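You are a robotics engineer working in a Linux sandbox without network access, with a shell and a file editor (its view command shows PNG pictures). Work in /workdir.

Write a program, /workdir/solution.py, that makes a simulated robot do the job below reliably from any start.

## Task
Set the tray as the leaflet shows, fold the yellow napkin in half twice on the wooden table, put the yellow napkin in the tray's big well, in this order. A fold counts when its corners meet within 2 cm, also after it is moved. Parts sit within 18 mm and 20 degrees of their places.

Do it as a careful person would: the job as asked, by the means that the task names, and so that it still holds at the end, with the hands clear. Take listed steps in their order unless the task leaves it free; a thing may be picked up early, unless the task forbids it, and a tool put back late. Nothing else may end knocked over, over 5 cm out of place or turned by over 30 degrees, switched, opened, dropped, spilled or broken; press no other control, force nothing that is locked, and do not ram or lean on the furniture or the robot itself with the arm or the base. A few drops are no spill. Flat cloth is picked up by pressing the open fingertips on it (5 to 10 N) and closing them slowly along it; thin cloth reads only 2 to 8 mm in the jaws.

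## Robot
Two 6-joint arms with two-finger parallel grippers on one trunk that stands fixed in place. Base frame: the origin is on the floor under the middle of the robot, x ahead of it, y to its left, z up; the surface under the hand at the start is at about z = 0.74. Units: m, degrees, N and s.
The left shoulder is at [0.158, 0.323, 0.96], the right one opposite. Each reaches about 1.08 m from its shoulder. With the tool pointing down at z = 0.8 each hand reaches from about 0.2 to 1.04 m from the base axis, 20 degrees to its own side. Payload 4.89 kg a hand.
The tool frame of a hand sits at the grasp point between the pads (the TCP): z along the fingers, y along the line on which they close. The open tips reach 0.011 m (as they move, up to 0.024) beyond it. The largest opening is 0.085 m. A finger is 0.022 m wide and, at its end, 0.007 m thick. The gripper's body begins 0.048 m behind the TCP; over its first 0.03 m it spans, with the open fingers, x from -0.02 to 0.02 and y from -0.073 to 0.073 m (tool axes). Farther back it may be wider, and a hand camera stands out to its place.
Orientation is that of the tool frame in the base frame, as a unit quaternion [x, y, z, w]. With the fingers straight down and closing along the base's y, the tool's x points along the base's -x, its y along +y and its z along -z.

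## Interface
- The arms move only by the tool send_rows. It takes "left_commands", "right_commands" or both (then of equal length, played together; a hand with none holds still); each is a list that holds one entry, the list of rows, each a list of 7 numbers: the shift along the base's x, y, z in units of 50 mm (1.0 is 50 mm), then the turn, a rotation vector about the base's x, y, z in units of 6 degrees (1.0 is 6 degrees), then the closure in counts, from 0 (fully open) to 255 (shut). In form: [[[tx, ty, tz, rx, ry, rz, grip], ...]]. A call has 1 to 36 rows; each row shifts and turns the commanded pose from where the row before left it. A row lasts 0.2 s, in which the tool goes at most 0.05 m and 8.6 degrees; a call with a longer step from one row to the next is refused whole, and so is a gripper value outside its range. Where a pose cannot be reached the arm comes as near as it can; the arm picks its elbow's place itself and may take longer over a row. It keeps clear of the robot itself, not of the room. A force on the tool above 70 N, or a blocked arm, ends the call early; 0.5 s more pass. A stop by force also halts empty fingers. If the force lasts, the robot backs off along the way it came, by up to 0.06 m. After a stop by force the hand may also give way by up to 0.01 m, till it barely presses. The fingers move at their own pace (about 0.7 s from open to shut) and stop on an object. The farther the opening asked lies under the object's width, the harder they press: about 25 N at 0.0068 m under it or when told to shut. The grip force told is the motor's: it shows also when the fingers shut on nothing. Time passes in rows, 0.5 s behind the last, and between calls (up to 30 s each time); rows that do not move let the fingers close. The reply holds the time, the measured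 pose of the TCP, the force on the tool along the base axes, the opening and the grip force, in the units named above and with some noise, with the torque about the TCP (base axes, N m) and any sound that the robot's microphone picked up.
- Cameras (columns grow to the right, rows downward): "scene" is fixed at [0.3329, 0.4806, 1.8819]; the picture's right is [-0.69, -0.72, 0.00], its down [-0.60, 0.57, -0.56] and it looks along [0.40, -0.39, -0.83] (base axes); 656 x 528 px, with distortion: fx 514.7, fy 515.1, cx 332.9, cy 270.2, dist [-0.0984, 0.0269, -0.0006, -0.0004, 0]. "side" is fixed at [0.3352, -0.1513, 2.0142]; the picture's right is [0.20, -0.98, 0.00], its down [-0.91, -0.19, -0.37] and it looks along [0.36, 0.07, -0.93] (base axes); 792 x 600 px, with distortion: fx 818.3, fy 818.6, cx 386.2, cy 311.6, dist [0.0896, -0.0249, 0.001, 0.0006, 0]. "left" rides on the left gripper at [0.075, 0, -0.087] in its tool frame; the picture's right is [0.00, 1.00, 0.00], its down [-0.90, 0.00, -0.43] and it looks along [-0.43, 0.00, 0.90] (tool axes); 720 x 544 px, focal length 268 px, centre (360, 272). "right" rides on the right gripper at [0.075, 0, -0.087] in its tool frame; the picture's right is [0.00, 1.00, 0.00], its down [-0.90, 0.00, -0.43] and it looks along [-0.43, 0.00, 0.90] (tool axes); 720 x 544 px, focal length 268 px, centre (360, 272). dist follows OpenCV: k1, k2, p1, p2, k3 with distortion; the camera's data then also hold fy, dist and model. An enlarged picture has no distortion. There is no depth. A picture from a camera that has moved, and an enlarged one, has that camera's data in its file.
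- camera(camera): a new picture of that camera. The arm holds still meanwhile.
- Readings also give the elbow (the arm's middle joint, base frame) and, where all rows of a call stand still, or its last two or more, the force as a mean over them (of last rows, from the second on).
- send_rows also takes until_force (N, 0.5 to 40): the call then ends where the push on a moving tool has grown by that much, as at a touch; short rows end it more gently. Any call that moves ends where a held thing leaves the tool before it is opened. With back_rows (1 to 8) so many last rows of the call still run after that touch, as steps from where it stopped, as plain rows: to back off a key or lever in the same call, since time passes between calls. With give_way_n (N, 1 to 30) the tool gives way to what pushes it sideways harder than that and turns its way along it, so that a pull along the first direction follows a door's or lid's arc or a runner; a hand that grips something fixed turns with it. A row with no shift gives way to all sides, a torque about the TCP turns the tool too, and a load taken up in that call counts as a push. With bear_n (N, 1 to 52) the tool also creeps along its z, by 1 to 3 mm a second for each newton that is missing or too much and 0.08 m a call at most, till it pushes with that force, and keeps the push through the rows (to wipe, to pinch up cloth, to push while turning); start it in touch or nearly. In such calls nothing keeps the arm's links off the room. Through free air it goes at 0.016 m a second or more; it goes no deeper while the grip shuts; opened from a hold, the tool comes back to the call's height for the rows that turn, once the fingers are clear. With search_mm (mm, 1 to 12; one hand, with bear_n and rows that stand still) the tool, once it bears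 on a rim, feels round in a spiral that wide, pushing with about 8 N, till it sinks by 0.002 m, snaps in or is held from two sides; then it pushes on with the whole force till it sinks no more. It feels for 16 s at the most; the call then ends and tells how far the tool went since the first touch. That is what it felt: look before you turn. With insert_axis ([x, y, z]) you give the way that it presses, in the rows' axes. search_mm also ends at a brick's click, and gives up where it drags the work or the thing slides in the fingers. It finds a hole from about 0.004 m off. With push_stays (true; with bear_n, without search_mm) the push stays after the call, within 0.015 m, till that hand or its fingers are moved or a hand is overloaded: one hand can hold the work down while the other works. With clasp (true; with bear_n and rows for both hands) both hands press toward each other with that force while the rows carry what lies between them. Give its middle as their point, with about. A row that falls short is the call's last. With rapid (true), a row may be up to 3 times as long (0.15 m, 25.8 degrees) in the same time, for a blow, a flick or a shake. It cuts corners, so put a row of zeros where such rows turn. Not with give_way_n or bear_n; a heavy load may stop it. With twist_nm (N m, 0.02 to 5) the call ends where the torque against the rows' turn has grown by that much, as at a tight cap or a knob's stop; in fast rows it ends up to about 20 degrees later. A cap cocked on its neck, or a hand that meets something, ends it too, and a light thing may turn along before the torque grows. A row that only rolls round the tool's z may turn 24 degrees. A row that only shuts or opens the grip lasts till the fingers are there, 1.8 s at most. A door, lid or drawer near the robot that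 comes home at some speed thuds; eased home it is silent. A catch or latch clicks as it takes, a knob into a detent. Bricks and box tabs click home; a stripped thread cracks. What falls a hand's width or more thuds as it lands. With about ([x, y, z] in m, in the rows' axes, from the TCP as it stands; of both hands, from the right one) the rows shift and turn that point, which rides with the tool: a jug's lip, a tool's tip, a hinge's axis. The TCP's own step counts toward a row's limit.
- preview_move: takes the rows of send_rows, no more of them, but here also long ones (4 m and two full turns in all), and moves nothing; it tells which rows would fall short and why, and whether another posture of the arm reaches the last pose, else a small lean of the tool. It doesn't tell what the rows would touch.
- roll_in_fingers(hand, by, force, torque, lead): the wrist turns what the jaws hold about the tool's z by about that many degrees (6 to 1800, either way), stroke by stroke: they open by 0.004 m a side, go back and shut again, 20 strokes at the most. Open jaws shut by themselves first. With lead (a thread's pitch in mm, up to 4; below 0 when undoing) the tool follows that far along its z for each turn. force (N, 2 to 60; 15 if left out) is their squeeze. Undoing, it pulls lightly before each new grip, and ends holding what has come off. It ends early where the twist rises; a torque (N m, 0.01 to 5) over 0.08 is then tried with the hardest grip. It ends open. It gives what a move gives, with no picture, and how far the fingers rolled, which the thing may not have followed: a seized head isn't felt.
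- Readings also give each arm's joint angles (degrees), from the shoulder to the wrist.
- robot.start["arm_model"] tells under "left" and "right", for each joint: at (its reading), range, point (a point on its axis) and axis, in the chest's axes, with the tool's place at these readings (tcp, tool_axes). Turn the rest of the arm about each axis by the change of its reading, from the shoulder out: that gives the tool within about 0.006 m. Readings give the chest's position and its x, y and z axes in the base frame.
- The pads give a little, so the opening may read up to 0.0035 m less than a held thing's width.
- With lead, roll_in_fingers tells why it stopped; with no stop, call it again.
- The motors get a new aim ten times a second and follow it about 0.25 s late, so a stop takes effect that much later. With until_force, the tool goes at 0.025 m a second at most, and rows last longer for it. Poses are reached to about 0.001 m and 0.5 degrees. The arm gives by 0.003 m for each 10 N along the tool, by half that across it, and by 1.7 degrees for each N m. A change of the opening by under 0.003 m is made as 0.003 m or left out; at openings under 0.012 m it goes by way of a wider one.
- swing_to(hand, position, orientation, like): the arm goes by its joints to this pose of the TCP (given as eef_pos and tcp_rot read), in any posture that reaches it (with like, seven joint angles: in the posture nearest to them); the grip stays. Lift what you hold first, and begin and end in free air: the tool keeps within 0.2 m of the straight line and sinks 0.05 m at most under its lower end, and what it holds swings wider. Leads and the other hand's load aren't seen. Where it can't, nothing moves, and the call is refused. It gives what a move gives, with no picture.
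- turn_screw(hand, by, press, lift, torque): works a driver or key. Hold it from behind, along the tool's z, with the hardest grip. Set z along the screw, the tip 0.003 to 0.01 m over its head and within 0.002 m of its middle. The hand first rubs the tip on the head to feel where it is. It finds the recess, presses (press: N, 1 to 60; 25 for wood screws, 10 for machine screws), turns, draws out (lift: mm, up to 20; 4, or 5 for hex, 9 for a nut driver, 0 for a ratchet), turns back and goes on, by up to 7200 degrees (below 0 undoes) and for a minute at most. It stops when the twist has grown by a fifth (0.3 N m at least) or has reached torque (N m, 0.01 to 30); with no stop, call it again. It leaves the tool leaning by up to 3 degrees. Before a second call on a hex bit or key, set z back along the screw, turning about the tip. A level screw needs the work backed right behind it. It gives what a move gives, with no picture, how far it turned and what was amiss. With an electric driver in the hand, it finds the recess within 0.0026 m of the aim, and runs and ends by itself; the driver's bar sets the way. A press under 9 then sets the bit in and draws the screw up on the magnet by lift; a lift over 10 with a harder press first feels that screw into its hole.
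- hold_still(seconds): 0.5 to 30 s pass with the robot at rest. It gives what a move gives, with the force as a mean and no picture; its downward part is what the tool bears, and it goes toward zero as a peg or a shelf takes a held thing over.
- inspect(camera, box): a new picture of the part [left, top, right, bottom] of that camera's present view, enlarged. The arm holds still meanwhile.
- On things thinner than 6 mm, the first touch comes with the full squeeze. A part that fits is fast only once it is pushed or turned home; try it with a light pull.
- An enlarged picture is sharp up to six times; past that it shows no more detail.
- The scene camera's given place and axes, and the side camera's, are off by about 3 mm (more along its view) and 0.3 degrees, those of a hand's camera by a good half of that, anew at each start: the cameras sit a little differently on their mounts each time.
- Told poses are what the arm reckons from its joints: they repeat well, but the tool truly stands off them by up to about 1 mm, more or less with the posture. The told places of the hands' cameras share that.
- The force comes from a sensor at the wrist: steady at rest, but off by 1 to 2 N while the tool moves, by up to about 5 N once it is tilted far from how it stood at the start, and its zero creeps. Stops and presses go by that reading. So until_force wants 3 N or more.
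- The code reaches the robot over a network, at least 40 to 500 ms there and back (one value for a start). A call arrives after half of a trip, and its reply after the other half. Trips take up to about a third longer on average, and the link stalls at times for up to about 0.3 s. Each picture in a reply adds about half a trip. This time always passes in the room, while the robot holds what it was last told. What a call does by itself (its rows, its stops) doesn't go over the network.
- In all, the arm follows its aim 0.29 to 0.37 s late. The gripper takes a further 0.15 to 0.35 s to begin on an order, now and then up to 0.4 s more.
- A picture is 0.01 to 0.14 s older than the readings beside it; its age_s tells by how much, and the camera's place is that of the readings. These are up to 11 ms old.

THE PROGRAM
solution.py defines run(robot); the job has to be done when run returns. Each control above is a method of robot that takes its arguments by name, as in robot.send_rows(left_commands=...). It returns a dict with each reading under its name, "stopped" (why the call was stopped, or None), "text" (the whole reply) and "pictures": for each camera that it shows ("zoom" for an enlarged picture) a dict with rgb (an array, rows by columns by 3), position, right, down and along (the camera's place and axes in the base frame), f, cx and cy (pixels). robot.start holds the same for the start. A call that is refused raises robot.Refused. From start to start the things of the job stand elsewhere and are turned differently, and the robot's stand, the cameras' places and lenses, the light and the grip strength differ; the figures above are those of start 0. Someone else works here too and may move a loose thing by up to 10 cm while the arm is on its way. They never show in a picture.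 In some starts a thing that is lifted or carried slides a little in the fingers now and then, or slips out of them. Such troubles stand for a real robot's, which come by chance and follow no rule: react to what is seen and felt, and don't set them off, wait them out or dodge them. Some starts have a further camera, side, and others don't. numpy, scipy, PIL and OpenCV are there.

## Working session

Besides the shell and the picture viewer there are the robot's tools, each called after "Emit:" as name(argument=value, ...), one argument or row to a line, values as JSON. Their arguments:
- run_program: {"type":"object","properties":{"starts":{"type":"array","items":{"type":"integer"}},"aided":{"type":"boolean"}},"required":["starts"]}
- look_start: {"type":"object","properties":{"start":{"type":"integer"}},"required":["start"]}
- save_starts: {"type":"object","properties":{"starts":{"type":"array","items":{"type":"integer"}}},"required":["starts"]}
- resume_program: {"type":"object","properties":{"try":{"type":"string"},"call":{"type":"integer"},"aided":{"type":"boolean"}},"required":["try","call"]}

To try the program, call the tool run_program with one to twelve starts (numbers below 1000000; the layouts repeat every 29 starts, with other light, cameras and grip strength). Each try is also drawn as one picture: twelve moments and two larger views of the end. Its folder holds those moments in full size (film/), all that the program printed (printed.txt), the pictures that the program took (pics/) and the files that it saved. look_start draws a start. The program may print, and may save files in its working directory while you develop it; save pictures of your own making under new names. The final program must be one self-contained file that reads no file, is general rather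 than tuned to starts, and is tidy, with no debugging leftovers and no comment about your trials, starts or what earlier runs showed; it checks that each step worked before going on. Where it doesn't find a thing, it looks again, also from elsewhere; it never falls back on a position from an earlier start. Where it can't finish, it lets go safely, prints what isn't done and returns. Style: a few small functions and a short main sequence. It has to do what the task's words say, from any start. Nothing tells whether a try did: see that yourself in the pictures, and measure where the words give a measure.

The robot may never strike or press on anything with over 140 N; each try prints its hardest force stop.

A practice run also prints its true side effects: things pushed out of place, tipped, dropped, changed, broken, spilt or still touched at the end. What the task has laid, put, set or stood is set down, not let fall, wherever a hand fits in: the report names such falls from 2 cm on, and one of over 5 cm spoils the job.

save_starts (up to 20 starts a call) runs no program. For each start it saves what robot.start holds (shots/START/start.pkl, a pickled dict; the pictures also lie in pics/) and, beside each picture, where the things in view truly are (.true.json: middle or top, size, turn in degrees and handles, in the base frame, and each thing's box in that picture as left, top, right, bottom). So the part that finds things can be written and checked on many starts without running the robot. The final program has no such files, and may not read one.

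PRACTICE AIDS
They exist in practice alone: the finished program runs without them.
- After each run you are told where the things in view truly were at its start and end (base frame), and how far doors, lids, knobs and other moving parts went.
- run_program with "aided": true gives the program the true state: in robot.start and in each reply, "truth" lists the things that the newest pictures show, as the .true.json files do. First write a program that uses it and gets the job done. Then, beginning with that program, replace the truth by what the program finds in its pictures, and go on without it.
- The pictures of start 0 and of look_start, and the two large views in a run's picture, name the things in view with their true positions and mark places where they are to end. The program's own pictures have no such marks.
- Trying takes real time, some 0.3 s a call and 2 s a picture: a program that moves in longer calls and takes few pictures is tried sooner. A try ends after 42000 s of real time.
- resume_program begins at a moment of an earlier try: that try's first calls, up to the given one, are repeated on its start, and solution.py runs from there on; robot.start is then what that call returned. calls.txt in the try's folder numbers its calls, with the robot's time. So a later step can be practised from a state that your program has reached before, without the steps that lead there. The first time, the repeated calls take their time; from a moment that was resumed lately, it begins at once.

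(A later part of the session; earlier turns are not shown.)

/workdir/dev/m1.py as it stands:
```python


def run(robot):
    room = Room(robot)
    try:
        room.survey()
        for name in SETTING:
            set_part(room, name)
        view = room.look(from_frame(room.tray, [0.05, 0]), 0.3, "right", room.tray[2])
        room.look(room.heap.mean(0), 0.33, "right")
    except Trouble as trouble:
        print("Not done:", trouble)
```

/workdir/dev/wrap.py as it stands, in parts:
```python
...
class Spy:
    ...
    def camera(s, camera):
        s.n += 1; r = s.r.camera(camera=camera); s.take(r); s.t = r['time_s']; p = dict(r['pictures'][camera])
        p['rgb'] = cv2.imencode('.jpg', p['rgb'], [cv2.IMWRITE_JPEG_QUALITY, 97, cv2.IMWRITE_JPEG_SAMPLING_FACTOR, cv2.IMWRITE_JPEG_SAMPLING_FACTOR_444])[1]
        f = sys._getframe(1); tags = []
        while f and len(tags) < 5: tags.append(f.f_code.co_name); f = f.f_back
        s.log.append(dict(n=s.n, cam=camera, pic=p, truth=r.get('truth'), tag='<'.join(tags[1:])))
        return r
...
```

```bash
cd /workdir && cat src/2_sight.py src/3_room.py
```

```text
# ---------------------------------------------------------------- sight

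class View:
    """A hand camera's picture as maps of colours, which are judged against the table's wood."""

    def __init__(self, picture):
        self.place = np.array(picture["position"])
        self.axes = np.array([picture["right"], picture["down"], picture["along"]])
        self.focal, self.centre = picture["f"], np.array([picture["cx"], picture["cy"]])
        log = np.log(cv2.GaussianBlur(picture["rgb"].astype(np.float32), (0, 0), 0.7) + 4)
        red, yellow, light = log[..., 0] - log[..., 1], log[..., 1] - log[..., 2], log[..., 1]
        wood = np.array([0.23, 0.36, 5.0])
        for spread in (0.12, 0.08, 0.06, 0.05, 0.05):
            like = (np.hypot(1.5 * (red - wood[0]), yellow - wood[1]) < spread) & (light > 4.2)
            if like.sum() > 500:
                wood = np.median([red[like], yellow[like], light[like]], axis=1)
        red, yellow, light = red - wood[0], yellow - wood[1], light - wood[2]
        fingers = (light < -0.75) & (np.hypot(red + 0.15, yellow + 0.27) < 0.2)
        fingers[:295] = False
        self.maps = maps = {
            "seen": 1.0 - cv2.dilate(fingers.astype(np.uint8), np.ones((7, 7))),
            "wood": ramp(np.hypot(1.5 * red, yellow), 0.16, 0.1),
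            "white": ramp(yellow, -0.08, -0.18) * ramp(red, -0.3, -0.22) * ramp(red, 0.03, -0.04),
            "yellow": ramp(yellow - 2 * red, 0.06, 0.16) * ramp(red, -0.22, -0.15) * ramp(yellow, -0.1, 0.0),
            "green": ramp(red, -0.15, -0.28) * ramp(yellow - red, 0.0, 0.1),
            "orange": ramp(red, 0.08, 0.16) * ramp(yellow, 0.03, 0.13),
            "red": ramp(red - yellow, 0.25, 0.5),
            "blue": ramp(red, -0.16, -0.26) * ramp(yellow, -0.22, -0.34),
            "cloth": ramp(yellow - 2.5 * red, 0.02, 0.11) * ramp(red, -0.25, -0.2) * ramp(yellow, -0.33, -0.27),
            "checks": ramp(yellow, 0.3, 0.45) * ramp(red, 0.2, 0.15)}
        maps["plain"] = 1 - maps["yellow"]
        maps["pudding"] = np.maximum(maps["yellow"], maps["white"])
        maps["crumbs"] = np.maximum(maps["green"], maps["orange"])

    def at(self, colour, points):
        """The colour's share (0 to 1) where these points of the room show; 0 outside the picture."""
        rays = (points - self.place) @ self.axes.T
        pixels = rays[..., :2] / np.maximum(rays[..., 2:], 1e-3) * self.focal + self.centre
        return map_coordinates(self.maps[colour], [pixels[..., 1], pixels[..., 0]], order=1)

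    def cast(self, xy, height, foot=TABLE_Z):
        """Where a point this high over the level foot seems to lie on that level."""
        return self.place[:2] + (xy - self.place[:2]) * (self.place[2] - foot) / (self.place[2] - foot - height)


def circle(radius, z, middle=(0.0, 0.0)):
    """An outline: rows of x, y, z and the outward normal."""
    normals = unit(np.arange(28) * 360 / 28)
    return np.c_[lifted(radius * normals + middle, z), normals]


def oblong(length, width, z, middle=(0.0, 0.0), slope=0.0):
    rows = []
    for side, (out, span) in enumerate([(length, width), (width, length)] * 2):
        for along in np.linspace(-0.42, 0.42, max(4, round(20 * span / (length + width)))):
            x, y = unit(90 * side) * out / 2 + unit(90 * side + 90) * span * along
            rows.append([x + middle[0], y + middle[1], z + slope * (x + length / 2), *unit(90 * side)])
    return np.array(rows)


@dataclass
class Shape:
    """How a thing looks: outlines at some heights, their colour, and spots with the least share of a colour."""
    outlines: list
    colour: str
    marks: list
    good: float
    period: int = 0
    blur: float = 0.005

    def _score(self, view, places, foot, margin):
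        """How well the thing would match the view at each place, from 0 to 1."""
        turn = np.exp(1j * np.radians(places[:, 2:]))

        def turned(xy):
            points = (xy[:, 0] + 1j * xy[:, 1]) * turn
            return np.stack([points.real, points.imag], -1)

        normals = turned(self.outlines[0][:, 3:])
        casts = np.array([view.cast(turned(o) + places[:, None, :2], o[:, 2:3], foot) for o in self.outlines])
        edge = np.take_along_axis(casts, (casts * normals).sum(-1).argmax(0)[None, ..., None], 0)[0]
        inner, outer = lifted(edge - margin * normals, foot), lifted(edge + margin * normals, foot)
        seen = view.at("seen", inner) * view.at("seen", outer)
        contrast = (view.at(self.colour, inner) - view.at(self.colour, outer)) * seen
        score = contrast.sum(1) / np.maximum(seen.sum(1), 0.5 * seen.shape[1])
        for spots, colour, share in self.marks:
            spots = lifted(turned(spots) + places[:, None, :2], foot + spots[:, 2])
            seen = view.at("seen", spots)
            found = ((view.at(colour, spots) * seen).sum(1) + 0.5 * share) / (seen.sum(1) + 0.5)
            score *= 0.2 + 0.8 * ramp(found, max(0.0, share - 0.3), share)
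        return score

    def score(self, views, places, foot, margin):
        chunks = np.array_split(places, 1 + len(places) // 3000)
        return np.concatenate([np.mean([self._score(view, chunk, foot, margin) for view in views], 0) for chunk in chunks])

    def refine(self, views, place, foot=TABLE_Z):
        """The best match near this place, and its score."""
        pixel = norm(views[0].place - [*place[:2], foot]) / views[0].focal
        swing = np.degrees(1 / norm(self.outlines[0][:, :2]).max()) * (np.arange(-2, 3) if self.period else np.zeros(1))
        for step in self.blur * np.array([0.6, 0.3, 0.15]):
            places = np.concatenate([lifted(grid(place, 3 * step, step), place[2] + step * turn) for turn in swing])
            scores = self.score(views, places, foot, max(step, 0.3 * self.blur, 1.5 * pixel))
            place = places[scores > scores.max() - 0.004].mean(0)
        return place, scores.max()

    def find(self, views, points, foot=TABLE_Z, yaws=None):
        """The best match among these points, and its score."""
        spots, colour, _ = self.marks[0]
        points = points[np.max([view.at(colour, lifted(points, foot + spots[0, 2])) for view in views], 0) > 0.5]
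        if not len(points):
            return None, 0.0
        yaws = np.arange(0.0, max(self.period, 1), 10) if yaws is None else yaws
        places = np.concatenate([lifted(points, yaw) for yaw in yaws])
        order = np.argsort(-self.score(views, places, foot, self.blur))
        return max((self.refine(views, places[k], foot) for k in order[:3]), key=lambda match: match[1])


@dataclass
class Part:
    """A part of the set: its look, its size, and how the fingers take it."""
    shape: Shape
    radius: float
    height: float
    width: float
    opening: float
    tips: float
    turns: tuple = tuple(range(0, 360, 15))
    ahead: float = 0.0


TRAY = Shape([oblong(0.36, 0.22, 0.012)], "blue", [(circle(0.03, 0), "blue", 0.3)], 0.5, 180, 0.012)
MATS = Shape([np.r_[oblong(0.043, 0.063, 0, (0.067, 0)), circle(0.032, 0, (0.13, 0.05)), circle(0.032, 0, (0.13, -0.05))]],
             "orange", [], 0.2, 360)
TABLE = Shape([oblong(0.575, 1.17, 0, (0.2875, 0))], "wood", [(circle(0.005, 0, (0.02, 0)), "seen", 0.01)], 0.3, 360, 0.015)
LEAFLET = Shape([oblong(0.11, 0.42, 0, (0.055, 0), 1.37)], "white", [(circle(0.005, 0.02), "white", 0.01)], 0.25, 360, 0.012)
PARTS = {
    "glass": Part(Shape([circle(0.024, 0), circle(0.025, 0.052)], "pudding",
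                        [(circle(0.012, 0.058), "white", 0.8), (circle(0.02, 0.008), "yellow", 0.3)], 0.4),
                  0.028, 0.068, 0.056, 0.08, 0.016),
    "saucer": Part(Shape([circle(0.03, 0.008), circle(0.028, 0.002)], "white",
                         [(circle(0.015, 0.005), "white", 0.8), (circle(0.033, 0.005), "plain", 0.9)], 0.65),
                   0.03, 0.009, 0.06, 0.08, 0.0015),
    "pot": Part(Shape([circle(0.027, 0.035), circle(0.025, 0.002)], "crumbs",
                      [(circle(0.008, 0.032), "orange", 0.6), (circle(0.025, 0.035), "green", 0.4)], 0.33),
                0.027, 0.035, 0.054, 0.078, 0.008),
    "rest": Part(Shape([oblong(0.056, 0.036, 0.012), oblong(0.056, 0.036, 0.002)], "white",
                       [(circle(0.01, 0.007), "white", 0.8), (oblong(0.064, 0.044, 0.007), "plain", 0.9)], 0.65, 180),
                 0.032, 0.013, 0.056, 0.076, 0.003, (90, -90)),
    "lid": Part(Shape([circle(0.027, 0.004)], "green", [(circle(0.012, 0.005), "green", 0.8)], 0.55),
                0.027, 0.026, 0.015, 0.04, 0.014),
    "spoon": Part(Shape([oblong(0.085, 0.013, 0.011), oblong(0.085, 0.013, 0.002)], "red",
                        [(oblong(0.05, 0.002, 0.008), "red", 0.8), (oblong(0.024, 0.008, 0.005, (0.08, 0)), "white", 0.5)], 0.55, 360),
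                  0.012, 0.012, 0.014, 0.034, 0.005, (0, 180), 0.016),
}


# ---------------------------------------------------------------- the table and what is on it

class Room:
    """What is known of the table and its things, and the ways of the hands between them."""

    def __init__(self, robot):
        self.arms = Arms(robot)
        self.tray = self.table = self.leaflet = None
        self.places, self.feet = {}, {}
        self.heap = np.zeros((0, 2))

    def spots(self, step, margin=0.0):
        """A grid over the table top."""
        local = grid(np.array([0.2875, 0.0]), 0.585, step)
        return from_frame(self.table, local[(abs(local - [0.2875, 0.0]) < np.array([0.2875, 0.585]) - margin).all(1)])

    def discs(self, but=None):
        """The parts as upright discs: x, y, radius and top."""
        discs = [[9.0, 9.0, 0.0, 0.0]]
        for name, place in self.places.items():
            steps = np.arange(-0.04, 0.1, 0.015) if name == "spoon" else [0.0]
            discs += [[*from_frame(place, [step, 0]), PARTS[name].radius, self.feet[name] + PARTS[name].height]
                      for step in steps if name != but]
        return np.array(discs)

    def from_leaflet(self, points):
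        ahead, left = to_frame(self.leaflet, points).T
        return np.hypot(np.maximum(0.59 * (points[:, 2] - TABLE_Z) - 0.81 * ahead, 0), np.maximum(abs(left) - 0.21, 0))

    def from_heap(self, points):
        return norm(points[:, None, :2] - self.heap).min(1, initial=1.0) - 0.012

    def free_round(self, points, but=None):
        """How far the bare table reaches round each point."""
        discs = self.discs(but)
        return np.min([(norm(points[:, None] - discs[:, :2]) - discs[:, 2]).min(1), self.from_heap(points),
                       self.from_leaflet(lifted(points, TABLE_Z)), (abs(to_frame(self.tray, points)) - [0.18, 0.11]).max(1),
                       0.02 + (np.array([0.2875, 0.585]) - abs(to_frame(self.table, points) - [0.2875, 0])).min(1)], 0)

    def clearance(self, pose, width, discs):
        centres, radii = hand_balls(pose, width)
        gaps = np.hypot(np.maximum(norm(centres[:, None, :2] - discs[:, :2]) - discs[:, 2], 0),
                        np.maximum(centres[:, None, 2] - discs[:, 3], 0))
        return (np.minimum(gaps.min(1), self.from_leaflet(centres)) - radii).min()

    def travel(self, hand, goal, opening=None, speed=0.2):
        """Takes a hand to a pose over the things on the table and in front of the leaflet."""
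        arms, start = self.arms, self.arms.pose(hand)
        height = max(min(start[2], goal[2]), TABLE_Z + 0.125)
        way = [shifted(pose, max(0.0, height - pose[2])) for pose in (start, goal)]
        if self.leaflet is not None and norm(start[:2] - goal[:2]) > 0.15:
            front = to_frame(self.table, from_frame(self.leaflet, [[0, 0.21], [0, -0.21]]))[:, 0].min() - 0.05
            way[1:1] = [shifted(pose, 0, -max(0.0, to_frame(self.table, pose)[0] - front) * unit(self.table[2])) for pose in way]
        way = [pose for pose, after in zip(way, [*way[1:], goal]) if norm(pose - after) > 0.002] + [goal]
        arms.go({hand: way}, speed, opening)

    def make_way(self, hand):
        """Parks the other hand near its shoulder."""
        other = HANDS[hand == "left"]
        park = np.array([*(self.arms.base[other] + [0.4, 0.07 if other == "left" else -0.07, 0.08]), 0, 0, 0])
        if norm(self.arms.pose(other)[:3] - park[:3]) > 0.02:
            self.travel(other, park, OPEN)

    def look(self, xy, height, hand=None, yaw=None):
        """A view of xy, from the nearer hand unless one is named."""
        hand = hand or min(HANDS, key=lambda h: norm(xy - self.arms.base[h][:2]))
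        self.make_way(hand)
        self.travel(hand, self.arms.view_pose(hand, xy, height, yaw), OPEN)
        return self.arms.view(hand)

    def find_tray(self):
        """Finds the tray, and which way round it stands."""
        view = self.arms.view("right")
        for turn in (0, -40, 30, -20, 0):
            place, score = TRAY.find([view], grid(view.place, 0.7, 0.015), FLOOR_Z)
            if score > 0.8 and norm(place[:2] - view.place[:2]) < 0.2:
                matches = [MATS.refine([view], place + [0, 0, half], FLOOR_Z)[1] for half in (0, 180)]
                if max(matches) > MATS.good:
                    self.tray = place + [0, 0, 180 * np.argmax(matches)]
                    return view
            aim = place[:2] if score > 0.4 else self.arms.base["right"][:2] + 0.65 * unit(turn)
            view = self.look(aim, 0.4, "right")
        raise Trouble("the tray was not found")

    def survey(self):
        """Finds the tray, the table, the leaflet, the napkin and the parts."""
        views = [self.find_tray()]
        for aim in ((-0.09, 0.33), (-0.04, 0.66), (-0.15, 0.15), (0.05, 0.45)):
            views.append(self.look(from_frame(self.tray, aim), 0.42, yaw=self.tray[2]))
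            if len(views) < 3:
                continue
            yaws = self.tray[2] + np.arange(-20, 21, 4)
            table, sure = TABLE.find(views, from_frame(self.tray, grid(np.array([-0.25, 0.3]), 0.21, 0.015)), yaws=yaws[3:-3])
            leaflet, surer = LEAFLET.find(views, from_frame(self.tray, grid(np.array([0.2, 0.35]), 0.3, 0.015)), yaws=yaws)
            if sure > TABLE.good and surer > LEAFLET.good:
                self.table, self.leaflet = table, leaflet
                self.spot_heap(views[1])
                self.spot_parts(views, PARTS)
                return
        raise Trouble("the table or the leaflet was not found")

    def spot_heap(self, view):
        """Notes where the crumpled napkin lies."""
        points = self.spots(0.004)
        points = points[view.at("checks", lifted(points, TABLE_Z + 0.005)) > 0.5]
        points = points[self.from_leaflet(lifted(points, TABLE_Z)) > 0]
        if len(points):
            points = points[norm(points - np.median(points, 0)) < 0.18]
            self.heap = np.unique(np.round(points / 0.015), axis=0) * 0.015

    def spot_parts(self, views, names, reach=None):
        """Notes the named parts that stand on the table in these views, or near their last places; returns their names."""
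        found = []
        for name in (name for name in PARTS if name in names):
            shape, matches = PARTS[name].shape, []
            points = self.spots(0.005) if reach is None else grid(self.places[name], reach, 0.004)
            points = points[self.from_leaflet(lifted(points, TABLE_Z)) > 0]
            for view in views:
                clear = np.ones(len(points), bool)
                if shape.colour == "white" and "glass" in self.places:
                    clear = norm(points - view.cast(self.places["glass"][:2], 0.055)) > 0.03
                place, score = shape.find([view], points[clear])
                if score > shape.good:
                    matches.append((score - norm(place[:2] - view.place[:2]), tuple(place)))
            if matches:
                self.places[name], self.feet[name] = np.array(max(matches)[1]), TABLE_Z
                found.append(name)
        return found

    def seek(self, name, last=None):
        """Looks for a part, first round its last place and then all over the table."""
        aims = [] if last is None else [last[:2]]
        aims += [from_frame(self.table, aim) for aim in ((0.15, 0.3), (0.4, 0.4), (0.2, 0), (0.12, 0.5), (0.25, -0.3), (0.3, 0.2))]
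        for aim in aims:
            if self.spot_parts([self.look(aim, 0.36)], [name]):
                return
        raise Trouble(f"the {name} was not found")
```

```bash
cd /workdir && cat src/4_tray.py
```

```text
# ---------------------------------------------------------------- setting the tray

# The leaflet's steps in order: the part, what it stands on, its place on that, and the height of its foot over the tray's floor.
SETTING = {
    "saucer": ("tray", (0.13, 0.05, 0), 0.0),
    "glass": ("saucer", (0, 0, 0), 0.004),
    "pot": ("tray", (0.13, -0.05, 0), 0.0),
    "rest": ("tray", (0.067, 0, 90), 0.0),
    "lid": ("pot", (0, 0, 0), 0.031),
    "spoon": ("rest", (0, 0.01, -90), 0.007),
}
HOVER = 0.1


@dataclass
class Grip:
    """How a hand holds a part: its yaw against the part's, and its lean ahead and aside."""
    name: str
    hand: str
    turn: float
    pitch: float
    roll: float

    def pose(self, place, foot):
        part, yaw = PARTS[self.name], place[2] + self.turn
        return tip_pose(from_frame(place, [part.ahead, 0]), foot + part.tips, yaw,
                        self.pitch * unit(yaw) + self.roll * unit(yaw + 90), part.width)


def aim_for(room, name):
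    """The place and foot height that the leaflet gives a part."""
    support, (ahead, left, turn), rise = SETTING[name]
    origin = room.tray if support == "tray" else np.array([*room.places[support][:2], room.tray[2]])
    return np.array([*from_frame(origin, [ahead, left]), origin[2] + turn]), FLOOR_Z + rise


def strain(room, grip, place, foot, discs):
    """How awkward this grip is at this place; infinite where the hand cannot get there."""
    pose = grip.pose(place, foot)
    if not room.arms.reaches(grip.hand, shifted(pose, 0.025)):
        return np.inf
    opening = PARTS[grip.name].opening
    gap = room.clearance(pose, opening, discs)
    cloth = room.from_heap(from_frame(pose[[0, 1, 3]], [[0, opening / 2], [0, -opening / 2]])).min()
    twist = abs(wrap(pose[3] - room.arms.outward(grip.hand, pose)))
    tight = np.inf if gap < -0.006 else 2500 * max(0.0, 0.012 - gap) + 30 * ramp(cloth, 0.02, 0.0)
    return grip.pitch + 4 * abs(grip.roll) + 0.05 * twist + tight


def grips(room, name, hand, place, foot, leans):
    """The hand's possible grips of a part with their strains, the easiest first."""
    discs = room.discs(but=name)
    options = [Grip(name, hand, turn, *lean) for turn, lean in product(PARTS[name].turns, leans)]
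    strains = [strain(room, grip, place, foot, discs) for grip in options]
    return [(strains[k], options[k]) for k in np.argsort(strains) if strains[k] < np.inf]


def easiest_way(room, grip, aim, foot, period):
    """Of the aim's turns by the period, the one at which the grip is easiest, with its strain."""
    discs = room.discs(but=grip.name)
    discs = discs[norm(discs[:, :2] - aim[:2]) > 0.02] if foot > TABLE_Z else discs
    aims = [aim + [0, 0, turn] for turn in range(0, 360, period)]
    return min(((strain(room, grip, place, foot, discs), place) for place in aims), key=lambda way: way[0])


def direct_plan(room, name, place, foot):
    """The right hand's easiest way to take a part from this place to the tray: strain, grip and aim."""
    aim, aim_foot = aim_for(room, name)
    plans = [(np.inf, None, None)]
    for pitch in (0, 10, 20):
        for cost, grip in grips(room, name, "right", place, foot, [(pitch, 0)])[:2]:
            more, turned = easiest_way(room, grip, aim, aim_foot, PARTS[name].shape.period or 15)
            plans.append((cost + more, grip, turned))
    return min(plans, key=lambda plan: plan[0])


def relay_plan(room, name):
    """A grip and a free spot of the table, for a part that cannot go to the tray in one move."""
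    leans = list(product((0, 10, 20, 26, 32), (0, 4, -4) if name in ("saucer", "rest") else (0, 8, -8, 16, -16)))
    options = [option for hand in HANDS for option in grips(room, name, hand, room.places[name], room.feet[name], leans)[:2]]
    spots = room.spots(0.02, 0.05)
    free = room.free_round(spots) - (0.06 if name == "spoon" else 0.03)
    for _, grip in sorted(options, key=lambda option: option[0]):
        far = np.max([norm(spots - room.arms.base[hand][:2]) for hand in (grip.hand, "right")], 0)
        plans = []
        for k in [k for k in np.argsort(np.maximum(far, 0.88) - np.minimum(free, 0.05)) if free[k] > 0.008][:12]:
            for turn in (0, 180) if PARTS[name].shape.period else (0,):
                spot = np.array([*spots[k], room.arms.outward("right", spots[k]) + PARTS[name].turns[0] + turn])
                cost, spot = easiest_way(room, grip, spot, TABLE_Z, PARTS[name].shape.period or 15)
                if cost < np.inf and (name != "spoon" or room.free_round(from_frame(spot, [[0.085, 0]]))[0] > 0.025):
                    plans.append((cost + direct_plan(room, name, spot, TABLE_Z)[0], tuple(spot)))
            if plans and min(plans)[0] < 60:
                break
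        if plans and min(plans)[0] < np.inf:
            return grip, np.array(min(plans)[1])
    return None, None


def draw_nearer(room, name):
    """Presses a fingertip on a flat part that no grip can reach, and slides it toward the robot."""
    arms, place, discs, ways = room.arms, room.places[name], room.discs(but=name), []
    for hand, lean, yaw, swerve in product(HANDS, (0, 20, 30, 38, 46), range(0, 360, 30), (0, 30, -30)):
        out = arms.outward(hand, place)
        pose = tip_pose(place[:2], TABLE_Z + PARTS[name].height, out + yaw, lean * unit(out), 0.0)
        if arms.reaches(hand, shifted(pose, 0.01)) and hand_balls(pose, 0.0)[0][4, 2] > TABLE_Z + 0.05:
            track = -np.outer((0.0, 0.03, 0.06, 0.09), unit(out + swerve))
            gap = min(room.clearance(shifted(pose, 0, step), 0.0, discs) for step in track)
            free = room.free_round(place[:2] + track[1:], but=name).min() - PARTS[name].radius
            ways.append((min(gap, 0.015) + min(free, 0.015) - 0.0001 * (lean + abs(swerve)), gap, hand, pose, track[-1]))
    _, gap, hand, pose, shift = max(ways, key=lambda way: way[0], default=(0, -1, 0, 0, 0))
    if gap < -0.006 or name not in ("saucer", "rest", "spoon"):
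        raise Trouble(f"no hand can take the {name}")
    room.make_way(hand)
    room.travel(hand, shifted(pose, HOVER), 0.0)
    arms.go({hand: [shifted(pose, 0.05), shifted(pose, 0.008)]}, 0.1)
    arms.move({hand: [shifted(pose, -0.012)]}, 0.02, until_force=4)
    arms.move({hand: [shifted(arms.pose(hand), 0, shift)]}, 0.04)
    arms.go({hand: [shifted(arms.pose(hand), HOVER)]}, 0.12)
    room.seek(name, room.places.pop(name) + [*shift, 0])


def sighted(room, view, name, place, foot):
    """The part's exact place if the view shows it at about this one, else None."""
    shape = PARTS[name].shape
    match, score = shape.refine([view], shape.refine([view], place, foot)[0], foot)
    return match if score > 0.7 * shape.good else None


def pick(room, grip):
    """Closes in on a part, looking again at each height; tells whether it is held."""
    arms, hand, name, part = room.arms, grip.hand, grip.name, PARTS[grip.name]
    planned, foot = room.places[name], room.feet[name]
    room.make_way(hand)
    room.travel(hand, shifted(grip.pose(planned, foot), HOVER), part.opening)
    for rise in (part.height - part.tips + 0.012, 0.0, None):
        view = arms.view(hand)
        place = sighted(room, view, name, room.places[name], foot)
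        if place is None or norm(place[:2] - room.places[name][:2]) > (0.015 if rise else 0.006):
            break
        if rise is None:
            arms.jaws([hand], 0.0)
            if abs(arms.width(hand) - part.width) < 0.005:
                return True
            arms.jaws([hand], part.opening)
            break
        room.places[name] = place
        pose = shifted(grip.pose(place, foot), rise)
        if arms.move({hand: [pose]}, 0.12) if rise else arms.move({hand: [pose]}, 0.025, until_force=5):
            break
    arms.go({hand: [shifted(arms.pose(hand), 0.02), shifted(grip.pose(planned, foot), HOVER)]}, 0.12)
    relocate(room, name, hand)
    return False


def relocate(room, name, hand):
    """Finds a part again that is not where it was thought to be."""
    view = room.arms.view(hand)
    place = sighted(room, view, name, room.places[name], room.feet[name])
    if place is not None:
        room.places[name] = place
    elif not room.spot_parts([view], [name], 0.14):
        room.seek(name, room.places.pop(name))


def follow_tray(room, view):
    """Takes note if the tray, with what is on it, stands elsewhere than was thought."""
    place, score = TRAY.find([view], grid(room.tray, 0.15, 0.015), FLOOR_Z, room.tray[2] + np.arange(-30, 31, 6))
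    if score > 0.7 and (norm(place[:2] - room.tray[:2]) > 0.01 or abs(wrap(place[2] - room.tray[2])) > 3):
        for name in (name for name in room.places if room.feet[name] > TABLE_Z):
            old = room.places[name]
            room.places[name] = np.array([*from_frame(place, to_frame(room.tray, old)), old[2] + place[2] - room.tray[2]])
        room.tray = place


def carry(room, grip, aim, foot):
    """Takes the held part to the aim and sets it down by touch."""
    arms, hand, name, part = room.arms, grip.hand, grip.name, PARTS[grip.name]
    start = arms.pose(hand)
    try:
        arms.go({hand: [shifted(start, 0.03), shifted(start, HOVER)]}, 0.12)
        room.travel(hand, shifted(grip.pose(aim, foot), HOVER), speed=0.16)
        if abs(arms.width(hand) - part.width) > 0.005:
            raise Trouble(f"the {name} is not in the fingers")
    except Trouble:
        if abs(arms.width(hand) - part.width) < 0.005:
            raise
        room.places[name][:2], room.feet[name] = arms.pose(hand)[:2], TABLE_Z
        relocate(room, name, hand)
        return
    view, pose = arms.view(hand), grip.pose(aim, foot)
    offset = arms.pose(hand) - pose
    held = sighted(room, view, name, aim + [*offset[:2], 0], foot + offset[2])
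    slide = 0.0 if held is None else (held[:2] - aim[:2] - offset[:2]) @ unit(pose[3])
    if foot > TABLE_Z:
        before = aim_for(room, name)[0]
        follow_tray(room, view)
        aim = aim + aim_for(room, name)[0] - before
    pose = shifted(grip.pose(aim, foot), 0, -slide * unit(pose[3]))
    arms.go({hand: [shifted(pose, 0.06), shifted(pose, 0.018)]}, 0.12)
    arms.move({hand: [shifted(pose, -0.008)]}, 0.015, until_force=3.5)
    arms.jaws([hand], min(part.opening, part.width + 0.016))
    arms.go({hand: [shifted(pose, 0.04), shifted(pose, HOVER)]}, 0.15)
    room.places[name], room.feet[name] = aim, foot
    relocate(room, name, hand)


def in_place(room, name):
    if name not in room.places or room.feet[name] == TABLE_Z:
        return False
    miss, period = room.places[name] - aim_for(room, name)[0], PARTS[name].shape.period
    return norm(miss[:2]) < 0.008 and (not period or abs(wrap(miss[2], period)) < 10)


def set_part(room, name):
    """Brings a part to its place on the tray, by way of a spot on the table if it must."""
    for _ in range(8):
        if name not in room.places:
            room.seek(name)
        if in_place(room, name):
            return
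        cost, grip, aim = direct_plan(room, name, room.places[name], room.feet[name])
        foot = aim_for(room, name)[1]
        if cost > 75:
            (grip, aim), foot = relay_plan(room, name), TABLE_Z
        if grip is None:
            draw_nearer(room, name)
        elif pick(room, grip):
            carry(room, grip, aim, foot)
    if not in_place(room, name):
        raise Trouble(f"the {name} would not stay in its place")
```

```bash
cd /workdir && sed -i "s/s.take(r); s.t = r\['time_s'\]; p = /s.take(r); p = /" dev/wrap.py && grep -n "def camera" -A2 dev/wrap.py && cat src/1_arms.py src/2_sight.py src/3_room.py src/4_tray.py dev/m1.py dev/wrap.py > solution.py && python -c "import ast;ast.parse(open('solution.py').read())"; cat dev/cl.py; cat dev/e9.py; cat dev/e7.py
```

```text
18:    def camera(s, camera):
19-        s.n += 1; r = s.r.camera(camera=camera); s.take(r); p = dict(r['pictures'][camera])
20-        p['rgb'] = cv2.imencode('.jpg', p['rgb'], [cv2.IMWRITE_JPEG_QUALITY, 97, cv2.IMWRITE_JPEG_SAMPLING_FACTOR, cv2.IMWRITE_JPEG_SAMPLING_FACTOR_444])[1]

def nap(a, cam='side', tag=''):
    a.picture(cam)
    for t in a.shot['truth']:
        if 'napkin' in t['name']:
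            print(tag, t['own_corners'], t['lies_open'], t['top_z']); return np.array(t['own_corners'])
def zoom(a, cam, c, size, P={}):
    if cam not in P: P[cam] = a.picture(cam)
    p = P[cam]
    d = np.array(c) - p['position']; z = d @ p['along']
    u, v, r = p['f'] * (d @ p['right']) / z + p['cx'], p['f'] * (d @ p['down']) / z + p['cy'], p['f'] * size / 2 / z
    H, W = p['rgb'].shape[:2]
    return a.robot.inspect(camera=cam, box=[int(max(0, u - r * 1.3)), int(max(0, v - r)), int(min(W, u + r * 1.3)), int(min(H, v + r))])
def show(a, h, tag=''):
    print(tag, h, a.pose(h).round(4).tolist(), a.force(h), a.width(h))
def pinch(a, h, xy, yaw, w=.04, lean=(0,0), F=7, steps=8):
    p = tip_pose(xy, TABLE_Z, yaw, lean, w)
    a.move({h: [shifted(p, .07), shifted(p, .012)]}, opening=w)
    a.move({h: [shifted(p, -.004)]}, speed=.02, until_force=4)
    a.jaws([h], 0., steps, bear_n=F); show(a, h, 'shut')
def view(a, h, xy, tag, z=.93):
    a.move({h: [np.array([xy[0]+.05, xy[1], z, 0,0,0])]}, opening=OPEN); return nap(a, h, tag)
def pinch2(a, spots, w=.03, F=7, steps=5):
    ps = {h: tip_pose(xy, TABLE_Z, yaw, lean, w) for h, (xy, yaw, lean) in spots.items()}
    a.move({h: [shifted(p, .07), shifted(p, .008)] for h, p in ps.items()}, opening=w)
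    for h, p in ps.items():
        a.move({h: [shifted(p, -.004)]}, speed=.02, until_force=4)
        a.jaws([h], 0., steps, bear_n=F); show(a, h, 'shut')
def spread(a, h, w, d, F=3, n=4):
    a.opening[h] = w
    a.send({h: [[*(np.array(d)/n/.05), 0,0,0,0, a._closure(w*(i+1)/n)] for i in range(n)]+[[0]*6+[a._closure(w)]]*2}, bear_n=F)
def sweep_pose(edge, inward, yaw, pitch, w, out, roll):
    """edge: point on the cloth's edge; inward: bearing into the cloth"""
    n = unit(inward)
    p = tip_pose(edge + (w/2-out)*n, TABLE_Z, yaw, pitch*unit(yaw) + roll*n, w)
    return p
def sweep(a, h, p, inward, w, F=7, n=6):
    a.move({h: [shifted(p, -.004)]}, speed=.02, until_force=4)
    d = unit(inward)*w/2; a.opening[h] = 0.
    a.send({h: [[0]*6+[a._closure(w)]]+[[*(d/n/.05), 0,0,0,0, a._closure(w*(1-(i+1)/n))] for i in range(n)]}, bear_n=F); show(a, h, 'shut')
def press_open(a, hs, w, d, n=4):
    for h in hs:
        a.move({h: [shifted(a.pose(h), -.014)]}, speed=.02, until_force=4); show(a,h,'land')
    for h in hs: a.opening[h] = w
    a.send({h: [[*(np.array(d)/n/.05), -.002/n/.05,0,0,0, a._closure(w*(i+1)/n)] for i in range(n)] for h in hs})
    for h in hs: show(a,h,'open')
def let_go(a, hs, w, d, n=3):
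    for h in hs: a.opening[h] = w
    a.send({h: [[*(np.array(d)/n/.05), 0,0,0,0, a._closure(w*(i+1)/n)] for i in range(n)] for h in hs})
import time
def both(a, pts, speed=.12, half=.1415, yc=0.03, **k_):
    a.move({h: [np.array([x, yc + k*half, TABLE_Z + .0245 + z, -k*90, 0, 0]) for x, z in pts] for h, k in (('left',1),('right',-1))}, speed=speed, **k_)
def run(robot):
    t0=time.time()
    a = Arms(robot)
    A, B = np.array([.737,-.022]), np.array([.75,-.274])
    D=.025; W=D+.008
    P={'left':sweep_pose(A+.014*unit(-121),-30,-120,0,W,.008,3),'right':sweep_pose(B+.014*unit(146),57,146,0,W,.008,3)}
    a.move({h:[shifted(P[h],.13),shifted(P[h],.008)] for h in HANDS},opening=W)
    sweep(a,'left',P['left'],-30,W); sweep(a,'right',P['right'],57,W); nap(a,'left','pinched')
    both(a, [(.70,.31),(.55,.31),(.56,.2)], yc=-.02, half=.14, speed=.2)
    both(a, [(.76,.21),(.79,.2),(.82,.135)]); C=nap(a,'left','half')
    def P1(h,s,z):
        c=C[0,:2] if h=='left' else C[1,:2]; y=bearing(C[0,:2]-C[1,:2]); m=C[:2,:2].mean(0); k=1 if h=='left' else -1
        return np.array([*(m+k*.1425*unit(y)+(s+D-.005)*unit(y-90)),TABLE_Z+.0245+z,y+180 if h=='left' else y,0,0])
    a.move({h:[P1(h,*q) for q in ((.1,.09),(.03,.04),(0,.012),(0,.006))] for h in HANDS},speed=.12); nap(a,'left','down')
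    let_go(a,HANDS,.03,-.012*unit(bearing(C[0,:2]-C[1,:2])-90)); nap(a,'right','open')
    a.move({h:[P1(h,-.012,.04)] for h in HANDS}); nap(a,'right','up')
    a.move({h:[P1(h,-.01,.03),P1(h,-.01,.001)] for h in HANDS},opening=0.,speed=.04); show(a,'left'); show(a,'right')
    a.move({h:[P1(h,-.01,.06)] for h in HANDS},opening=W); a.picture('left')
    C=nap(a,'right','fold1')
    print(time.time()-t0, a.reply['time_s'])
    src=C[[0,3],:2].mean(0); dst=C[[1,2],:2].mean(0); d=bearing(dst-src); n=unit(d+90)
    edge = src + max((C[[0,3],:2]-src)@unit(d))*unit(d); off=abs((C[0,:2]-C[3,:2])@unit(d))
    near = edge + (max((C[[0,3],:2]-src)@n)+.014)*n; far = edge+.14*n
    W=D+.008+off
    P = {'right': sweep_pose(near, d, d+90, 22, W, .008+off, 3), 'left': sweep_pose(far, d, d-90, 0, W, .008+off, 3)}
    a.move({'right':[np.array([.58,-.1,.88,0,22,0])],'left':[shifted(P['left'],.08)]},opening=W)
    a.move({h:[shifted(P[h],.06),shifted(P[h],.008)] for h in HANDS})
    for h in HANDS: sweep(a,h,P[h],d,W)
    nap(a,'right','pinched')
    Q={h:a.pose(h) for h in HANDS}
    go=lambda pts,speed=.12,dn=0: a.move({h:[shifted(Q[h],z,s*unit(d)+dn*n) for s,z in pts] for h in HANDS},speed=speed)
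    go([(.02,.05),(.06,.28),(.03,.31)],.18); nap(a,'scene','hang'); zoom(a,'scene',[.72,0.1,.9],.4)
    go([(.05,.28),(.19,.21),(.24,.19),(.27,.135)]); C=nap(a,'left','half'); a.picture('right')
    m=C[[1,2],:2].mean(0); s0=(m-edge)@unit(d)-.005; dn=(m-src)@n
    go([(s0+.1,.09),(s0+.03,.04),(s0,.012),(s0,.007)],dn=dn); nap(a,'right','down')
    let_go(a,HANDS,.03,-.012*unit(d))
    go([(s0-.012,.04)],dn=dn); nap(a,'right','up'); a.picture('left')
    a.move({h:[shifted(Q[h],z,(s0-.01)*unit(d)+dn*n) for z in (.03,.002)] for h in HANDS},opening=0.,speed=.04); show(a,'left'); show(a,'right')
    go([(s0-.01,.08)],dn=dn)
    a.move({'left':[np.array([.55,.45,.95,-120,0,0])]})
    C=view(a,'right',m+.075*n+.08*unit(d),'fold2',.88);zoom(a,'scene',[.72,0.02,.75],.25)
    print(time.time()-t0, a.reply['time_s'])
    c=C[:,:2].mean(0); u=d+45; W=.066
    P=sweep_pose(c,u,u+90,0,W,.02,3)
    a.move({'right':[shifted(P,.06),shifted(P,.01)]},opening=W); sweep(a,'right',P,u,W); nap(a,'right','pinched')
    well=np.array([.753,-.42]); R=lambda s,z: np.array([*(well+s*unit(-45)),TABLE_Z+.005+.0245+z,45,0,0])
    a.move({'right':[shifted(a.pose('right'),.22,.05*unit(u)),R(.1,.22)]},speed=.16); nap(a,'scene','carried'); zoom(a,'scene',[.8,-0.47,.85],.3)
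    a.move({'right':[R(.11,.185),R(.06,.14),R(-.04,.05),R(-.07,.015),R(-.07,.008)]},speed=.1); nap(a,'right','laid')
    let_go(a,['right'],.04,-.018*unit(-45))
    a.move({'right':[R(-.088,.06)]})
    view(a,'right',well,'end',.9);zoom(a,'scene',[.753,-0.42,.75],.25)
    print(time.time()-t0, a.reply['time_s'])
import time
def both(a, pts, speed=.12, half=.1415, yc=0.03):
    a.move({h: [np.array([x, yc + k*half, TABLE_Z + .0245 + z, -k*90, 0, 0]) for x, z in pts] for h, k in (('left',1),('right',-1))}, speed=speed)
def run(robot):
    t0=time.time()
    a = Arms(robot)
    A, B = np.array([.737,-.022]), np.array([.75,-.274])
    a.move({'left': [np.array([.70,0.05,.9,-120,0,0])],'right': [np.array([.72,-.28,.9,146,0,0])]})
    pinch2(a, {'left': (A + .014*unit(-121)+.019*unit(-30), -120, (0,0)), 'right': (B + .014*unit(146)+.019*unit(57), 146, (0,0))})
    both(a, [(.70,.30),(.55,.30),(.56,.19)], yc=-.05, half=.14, speed=.2)
    both(a, [(.76,.2),(.79,.19),(.82,.125)]); C=nap(a,'left','half'); a.picture('right'); a.picture('side')
    x0 = C[:2,0].mean()+.034; yc=C[:2,1].mean()
    both(a, [(x0+.10,.085),(x0+.03,.04),(x0,.012),(x0,.008)],yc=yc); nap(a,'left','down')
    press_open(a,HANDS,.036,(-.018,0))
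    both(a, [(x0-.017,.1)],yc=yc)
    C=nap(a,'right','fold1'); zoom(a,'side',[.72,0.03,.75],.3)
    print(time.time()-t0, a.reply['time_s'])
    src=C[[0,3],:2].mean(0); dst=C[[1,2],:2].mean(0); d=bearing(dst-src); n=unit(d+90)
    edge = src + min((C[[0,3],:2]-src)@unit(d))*unit(d)
    near = edge + (max((C[[0,3],:2]-src)@n)+.014)*n; far = edge+.14*n
    W=.042
    P = {'right': sweep_pose(near, d, d+90, 22, W, .008, 3), 'left': sweep_pose(far, d, d-90, 0, W, .008, 3)}
    a.move({'right':[np.array([.58,-.1,.9,0,22,0])],'left':[shifted(P['left'],.1)]},opening=W)
    a.move({h:[shifted(P[h],.06),shifted(P[h],.008)] for h in HANDS}); show(a,'left'); show(a,'right'); a.picture('right'); a.picture('left')
    for h in HANDS: sweep(a,h,P[h],d,W)
    nap(a,'right','pinched'); a.picture('left')
    Q={h:a.pose(h) for h in HANDS}; L=norm(dst-src)-.068
    a.move({h:[shifted(Q[h],.04,.03*unit(d))] for h in HANDS},speed=.1); nap(a,'right','lifted'); a.picture('left'); show(a,'left'); show(a,'right')
    a.move({h:[shifted(Q[h],z,s*unit(d)) for s,z in ((L/2,.095),(L-.04,.045),(L,.018),(L,.01))] for h in HANDS},speed=.12); nap(a,'right','down'); a.picture('left')
    press_open(a,HANDS,.036,.018*unit(d))
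    a.move({h:[shifted(a.pose(h),.08)] for h in HANDS})
    a.move({'left':[np.array([.5,.45,.98,0,0,0])]})
    view(a,'right',dst+.075*n-.08*unit(d),'fold2',.88);zoom(a,'scene',[.72,-0.05,.75],.25)
    print(time.time()-t0, a.reply['time_s'])
```

Emit:
run_program(
  starts=[0],
  aided=true,
)

```text
start 0: the program ran to its end; ended at 362 s after 184 calls; force stops 0; side effects: none; picture: runs/015_start0/film.png
truly, at the start (base frame, m): small saucer middle [0.862, 0.045, 0.745], turned 106.0 degrees; small pudding glass middle [0.929, 0.396, 0.774], turned 19.0 degrees; crumb pot middle [0.743, 0.264, 0.757], turned -49.0 degrees; spoon rest middle [0.832, 0.219, 0.746], turned -71.0 degrees; crumb pot lid middle [0.679, 0.119, 0.753], turned -175.0 degrees; red sundae spoon middle [0.897, 0.249, 0.746], turned -88.0 degrees; yellow napkin middle [0.794, -0.132, 0.757], its own corners [[0.835, -0.115, 0.741], [0.862, -0.163, 0.75], [0.75, -0.274, 0.741], [0.737, -0.022, 0.742]], 34% lying open; wooden table top [0.898, -0.095, 0.74], turned -90.0 degrees; tray's big well top [0.753, -0.42, 0.745], turned -90.0 degrees; serving tray middle [0.825, -0.42, 0.749], turned -90.0 degrees
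truly, at the end (base frame, m): small saucer middle [0.95, -0.369, 0.749], turned 75.0 degrees; small pudding glass middle [0.946, -0.369, 0.786], turned -43.0 degrees; crumb pot middle [0.956, -0.471, 0.762], turned -135.0 degrees; spoon rest middle [0.892, -0.419, 0.751], turned -90.0 degrees; crumb pot lid middle [0.957, -0.471, 0.787], turned 144.0 degrees; red sundae spoon middle [0.892, -0.436, 0.76], turned -90.0 degrees; yellow napkin middle [0.794, -0.132, 0.757], its own corners [[0.835, -0.115, 0.741], [0.862, -0.163, 0.75], [0.75, -0.274, 0.741], [0.737, -0.022, 0.742]], 34% lying open; wooden table top [0.898, -0.095, 0.74], turned -90.0 degrees; tray's big well top [0.753, -0.42, 0.745], turned -90.0 degrees; tray leaflet middle [1.037, 0.015, 0.873], turned -89.0 degrees; serving tray middle [0.825, -0.42, 0.749], turned -90.0 degrees
```

```bash
cd /workdir && cat runs/015_start0/trace.txt; cat runs/015_start0/printed.txt
```

```text
[9 15.8] survey tray [ 0.824 -0.419  0.   ] table [-0.222  0.319] -0.2 leaflet [0.12  0.432] glass err 4.6 saucer err 1.3 pot err 0.5 rest err 0.6/0 lid err 2.3 spoon err 1.0/0
[12 29.4] sighted saucer err 1.2 foot 0.74 tilt 0 shift 1.6 score 0.75 foot 0.740
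[14 31.6] sighted saucer err 3.5 foot 0.74 tilt 0 shift 2.7 score 0.60 foot 0.740
[16 33.7] sighted saucer err 4.0 foot 0.74 tilt 0 shift 0.7 score 0.55 foot 0.740
[17 36.5] pick Grip(name='saucer', hand='right', turn=30, pitch=10, roll=0) True width 0.0588
[20 42.7] sighted saucer err 2.4 foot 0.845 tilt 0 shift 1.1 score 0.53 foot 0.846
[25 50.9] sighted saucer err 1.4 foot 0.745 tilt 0 shift 3.1 score 0.59 foot 0.745
[25 50.9] carry saucer to [  0.954  -0.369 330.   ] 0.745 true [0.951, -0.37, 0.75]
[25 50.9] relay_plan (Grip(name='glass', hand='left', turn=0, pitch=0, roll=0), array([7.89505677e-01, 5.88644583e-02, 3.33281824e+02]))
[28 60.2] sighted glass err 0.9 foot 0.74 tilt 0 shift 5.5 score 0.56 foot 0.740
[30 61.9] sighted glass err 1.4 foot 0.74 tilt 0 shift 1.5 score 0.57 foot 0.740
[32 66.0] sighted glass err 2.7 foot 0.74 tilt 0 shift 1.5 score 0.60 foot 0.740
[33 68.5] pick Grip(name='glass', hand='left', turn=0, pitch=0, roll=0) True width 0.0555
[36 74.2] sighted glass err 1.7 foot 0.84 tilt 0 shift 1.1 score 0.78 foot 0.840
[41 82.1] sighted glass err 1.0 foot 0.74 tilt 0 shift 0.8 score 0.54 foot 0.740
[41 82.1] carry glass to [7.90000e-01 5.90000e-02 3.33282e+02] 0.74 true [0.79, 0.059, 0.774]
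[44 92.1] sighted glass err 1.5 foot 0.74 tilt 0 shift 2.3 score 0.53 foot 0.740
[46 93.8] sighted glass err 2.8 foot 0.74 tilt 0 shift 2.2 score 0.48 foot 0.740
[48 97.8] sighted glass err 4.2 foot 0.74 tilt 0 shift 1.5 score 0.49 foot 0.740
[49 100.6] pick Grip(name='glass', hand='right', turn=60, pitch=0, roll=0) True width 0.0555
[52 106.9] sighted glass err 6.8 foot 0.849 tilt 1 shift 4.5 score 0.30 foot 0.849
[57 114.8] sighted glass err 5.3 foot 0.746 tilt 9 shift 9.9 score 0.35 foot 0.749
[57 114.8] carry glass to [  0.951  -0.369 300.   ] 0.749 true [0.946, -0.369, 0.786]
[59 117.0] sighted glass err 4.6 foot 0.746 tilt 9 shift 0.7 score 0.32 foot 0.749
[61 118.8] sighted glass err 5.3 foot 0.746 tilt 9 shift 8.4 score 0.43 foot 0.749
[63 120.8] sighted glass err 2.9 foot 0.746 tilt 9 shift 7.5 score 0.33 foot 0.749
[63 120.8] pick Grip(name='glass', hand='right', turn=60, pitch=0, roll=0) False width 0.0804
[65 126.2] sighted pot err 0.3 foot 0.74 tilt 0 shift 0.7 score 0.71 foot 0.740
[67 128.2] sighted pot none shift 0.0 score -0.00 foot 0.740
[69 130.2] sighted pot none shift 0.0 score 0.00 foot 0.740
[69 130.2] pick Grip(name='pot', hand='right', turn=45, pitch=20, roll=0) False width 0.0777
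[69 130.2] relay_plan (Grip(name='pot', hand='left', turn=0, pitch=0, roll=0), array([7.89505677e-01, 5.88644583e-02, 3.33281824e+02]))
[72 141.0] sighted pot err 1.4 foot 0.74 tilt 0 shift 0.8 score 0.66 foot 0.740
[74 143.0] sighted pot err 1.6 foot 0.74 tilt 0 shift 0.4 score 0.60 foot 0.740
[76 146.0] sighted pot err 2.2 foot 0.74 tilt 0 shift 0.8 score 0.49 foot 0.740
[77 148.9] pick Grip(name='pot', hand='left', turn=0, pitch=0, roll=0) True width 0.0525
[80 153.8] sighted pot err 2.2 foot 0.839 tilt 0 shift 1.1 score 0.81 foot 0.839
[85 161.4] sighted pot err 0.8 foot 0.74 tilt 0 shift 1.1 score 0.67 foot 0.740
[85 161.4] carry pot to [7.90000e-01 5.90000e-02 3.33282e+02] 0.74 true [0.791, 0.058, 0.757]
[88 172.1] sighted pot err 0.1 foot 0.74 tilt 0 shift 0.7 score 0.68 foot 0.740
[90 175.0] sighted pot err 1.1 foot 0.74 tilt 0 shift 1.1 score 0.64 foot 0.740
[92 178.1] sighted pot err 0.9 foot 0.74 tilt 0 shift 0.4 score 0.69 foot 0.740
[93 180.8] pick Grip(name='pot', hand='right', turn=60, pitch=0, roll=0) True width 0.0519
[96 188.1] sighted pot err 2.5 foot 0.841 tilt 0 shift 3.2 score 0.87 foot 0.844
[101 196.9] sighted pot err 2.3 foot 0.745 tilt 0 shift 4.9 score 0.76 foot 0.745
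[101 196.9] carry pot to [  0.954  -0.469 270.   ] 0.745 true [0.956, -0.471, 0.762]
[101 196.9] relay_plan (Grip(name='rest', hand='left', turn=-90, pitch=0, roll=0), array([7.89505677e-01, 5.88644583e-02, 4.83281824e+02]))
[104 206.9] sighted rest err 0.6/0 foot 0.74 tilt 0 shift 0.8 score 1.00 foot 0.740
[106 209.1] sighted rest err 1.1/1 foot 0.74 tilt 0 shift 0.8 score 0.98 foot 0.740
[108 211.5] sighted rest err 1.1/1 foot 0.74 tilt 0 shift 0.0 score 0.95 foot 0.740
[109 214.3] pick Grip(name='rest', hand='left', turn=-90, pitch=0, roll=0) True width 0.0561
[112 218.7] sighted rest err 0.5/-0 foot 0.84 tilt 1 shift 0.0 score 0.98 foot 0.840
[117 226.7] sighted rest err 1.8/0 foot 0.74 tilt 0 shift 8.4 score 1.00 foot 0.740
[117 226.7] carry rest to [7.90000e-01 5.90000e-02 4.83282e+02] 0.74 true [0.794, 0.053, 0.746]
[120 237.5] sighted rest err 0.6/0 foot 0.74 tilt 0 shift 2.4 score 1.00 foot 0.740
[122 239.7] sighted rest err 1.6/0 foot 0.74 tilt 0 shift 1.1 score 0.99 foot 0.740
[124 242.3] sighted rest err 1.6/0 foot 0.74 tilt 0 shift 0.0 score 0.96 foot 0.740
[125 244.9] pick Grip(name='rest', hand='right', turn=-90, pitch=0, roll=0) True width 0.0561
[128 252.2] sighted rest err 0.8/-0 foot 0.843 tilt 3 shift 1.7 score 0.54 foot 0.845
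[133 260.3] sighted rest err 2.3/0 foot 0.745 tilt 0 shift 2.7 score 0.88 foot 0.745
[133 260.3] carry rest to [ 0.891 -0.419 90.   ] 0.745 true [0.891, -0.419, 0.751]
[135 265.8] sighted lid err 1.8 foot 0.74 tilt 0 shift 4.1 score 0.96 foot 0.740
[137 268.1] sighted lid err 2.2 foot 0.74 tilt 0 shift 0.7 score 0.95 foot 0.740
[139 270.5] sighted lid err 2.3 foot 0.74 tilt 0 shift 0.5 score 0.86 foot 0.740
[140 272.6] pick Grip(name='lid', hand='right', turn=45, pitch=0, roll=0) True width 0.0141
[143 281.1] sighted lid err 2.0 foot 0.876 tilt 1 shift 1.7 score 0.90 foot 0.876
[148 289.7] sighted lid err 0.6 foot 0.774 tilt 0 shift 1.4 score 0.81 foot 0.776
[148 289.7] carry lid to [  0.958  -0.471 315.   ] 0.776 true [0.957, -0.471, 0.787]
[148 289.7] relay_plan (Grip(name='spoon', hand='left', turn=0, pitch=0, roll=0), array([ 0.70962011,  0.09909252, 38.62733341]))
[151 299.9] sighted spoon err 1.4/0 foot 0.74 tilt 0 shift 2.0 score 0.90 foot 0.740
[153 302.1] sighted spoon err 0.6/0 foot 0.74 tilt 0 shift 0.8 score 0.98 foot 0.740
[155 304.4] sighted spoon err 0.8/0 foot 0.74 tilt 0 shift 0.4 score 0.96 foot 0.740
[156 306.5] pick Grip(name='spoon', hand='left', turn=0, pitch=0, roll=0) True width 0.0141
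[159 312.9] sighted spoon err 2.1/-1 foot 0.841 tilt 1 shift 1.7 score 0.90 foot 0.842
[164 320.9] sighted spoon err 2.0/0 foot 0.74 tilt 0 shift 1.7 score 0.93 foot 0.740
[164 320.9] carry spoon to [ 0.71   0.099 38.627] 0.74 true [0.733, 0.118, 0.746]
[167 331.3] sighted spoon err 0.6/0 foot 0.74 tilt 0 shift 2.7 score 0.93 foot 0.740
[169 333.5] sighted spoon err 0.6/0 foot 0.74 tilt 0 shift 0.0 score 0.98 foot 0.740
[171 335.9] sighted spoon err 1.0/-0 foot 0.74 tilt 0 shift 0.4 score 0.99 foot 0.740
[172 338.0] pick Grip(name='spoon', hand='right', turn=0, pitch=0, roll=0) True width 0.0141
[175 345.0] sighted spoon err 1.5/0 foot 0.85 tilt 1 shift 3.0 score 0.97 foot 0.851
[180 353.1] sighted spoon err 1.2/1 foot 0.754 tilt 0 shift 1.7 score 0.60 foot 0.752
[180 353.1] carry spoon to [  0.892  -0.407 -90.   ] 0.752 true [0.892, -0.436, 0.76]
[184 361.3] real 774
```

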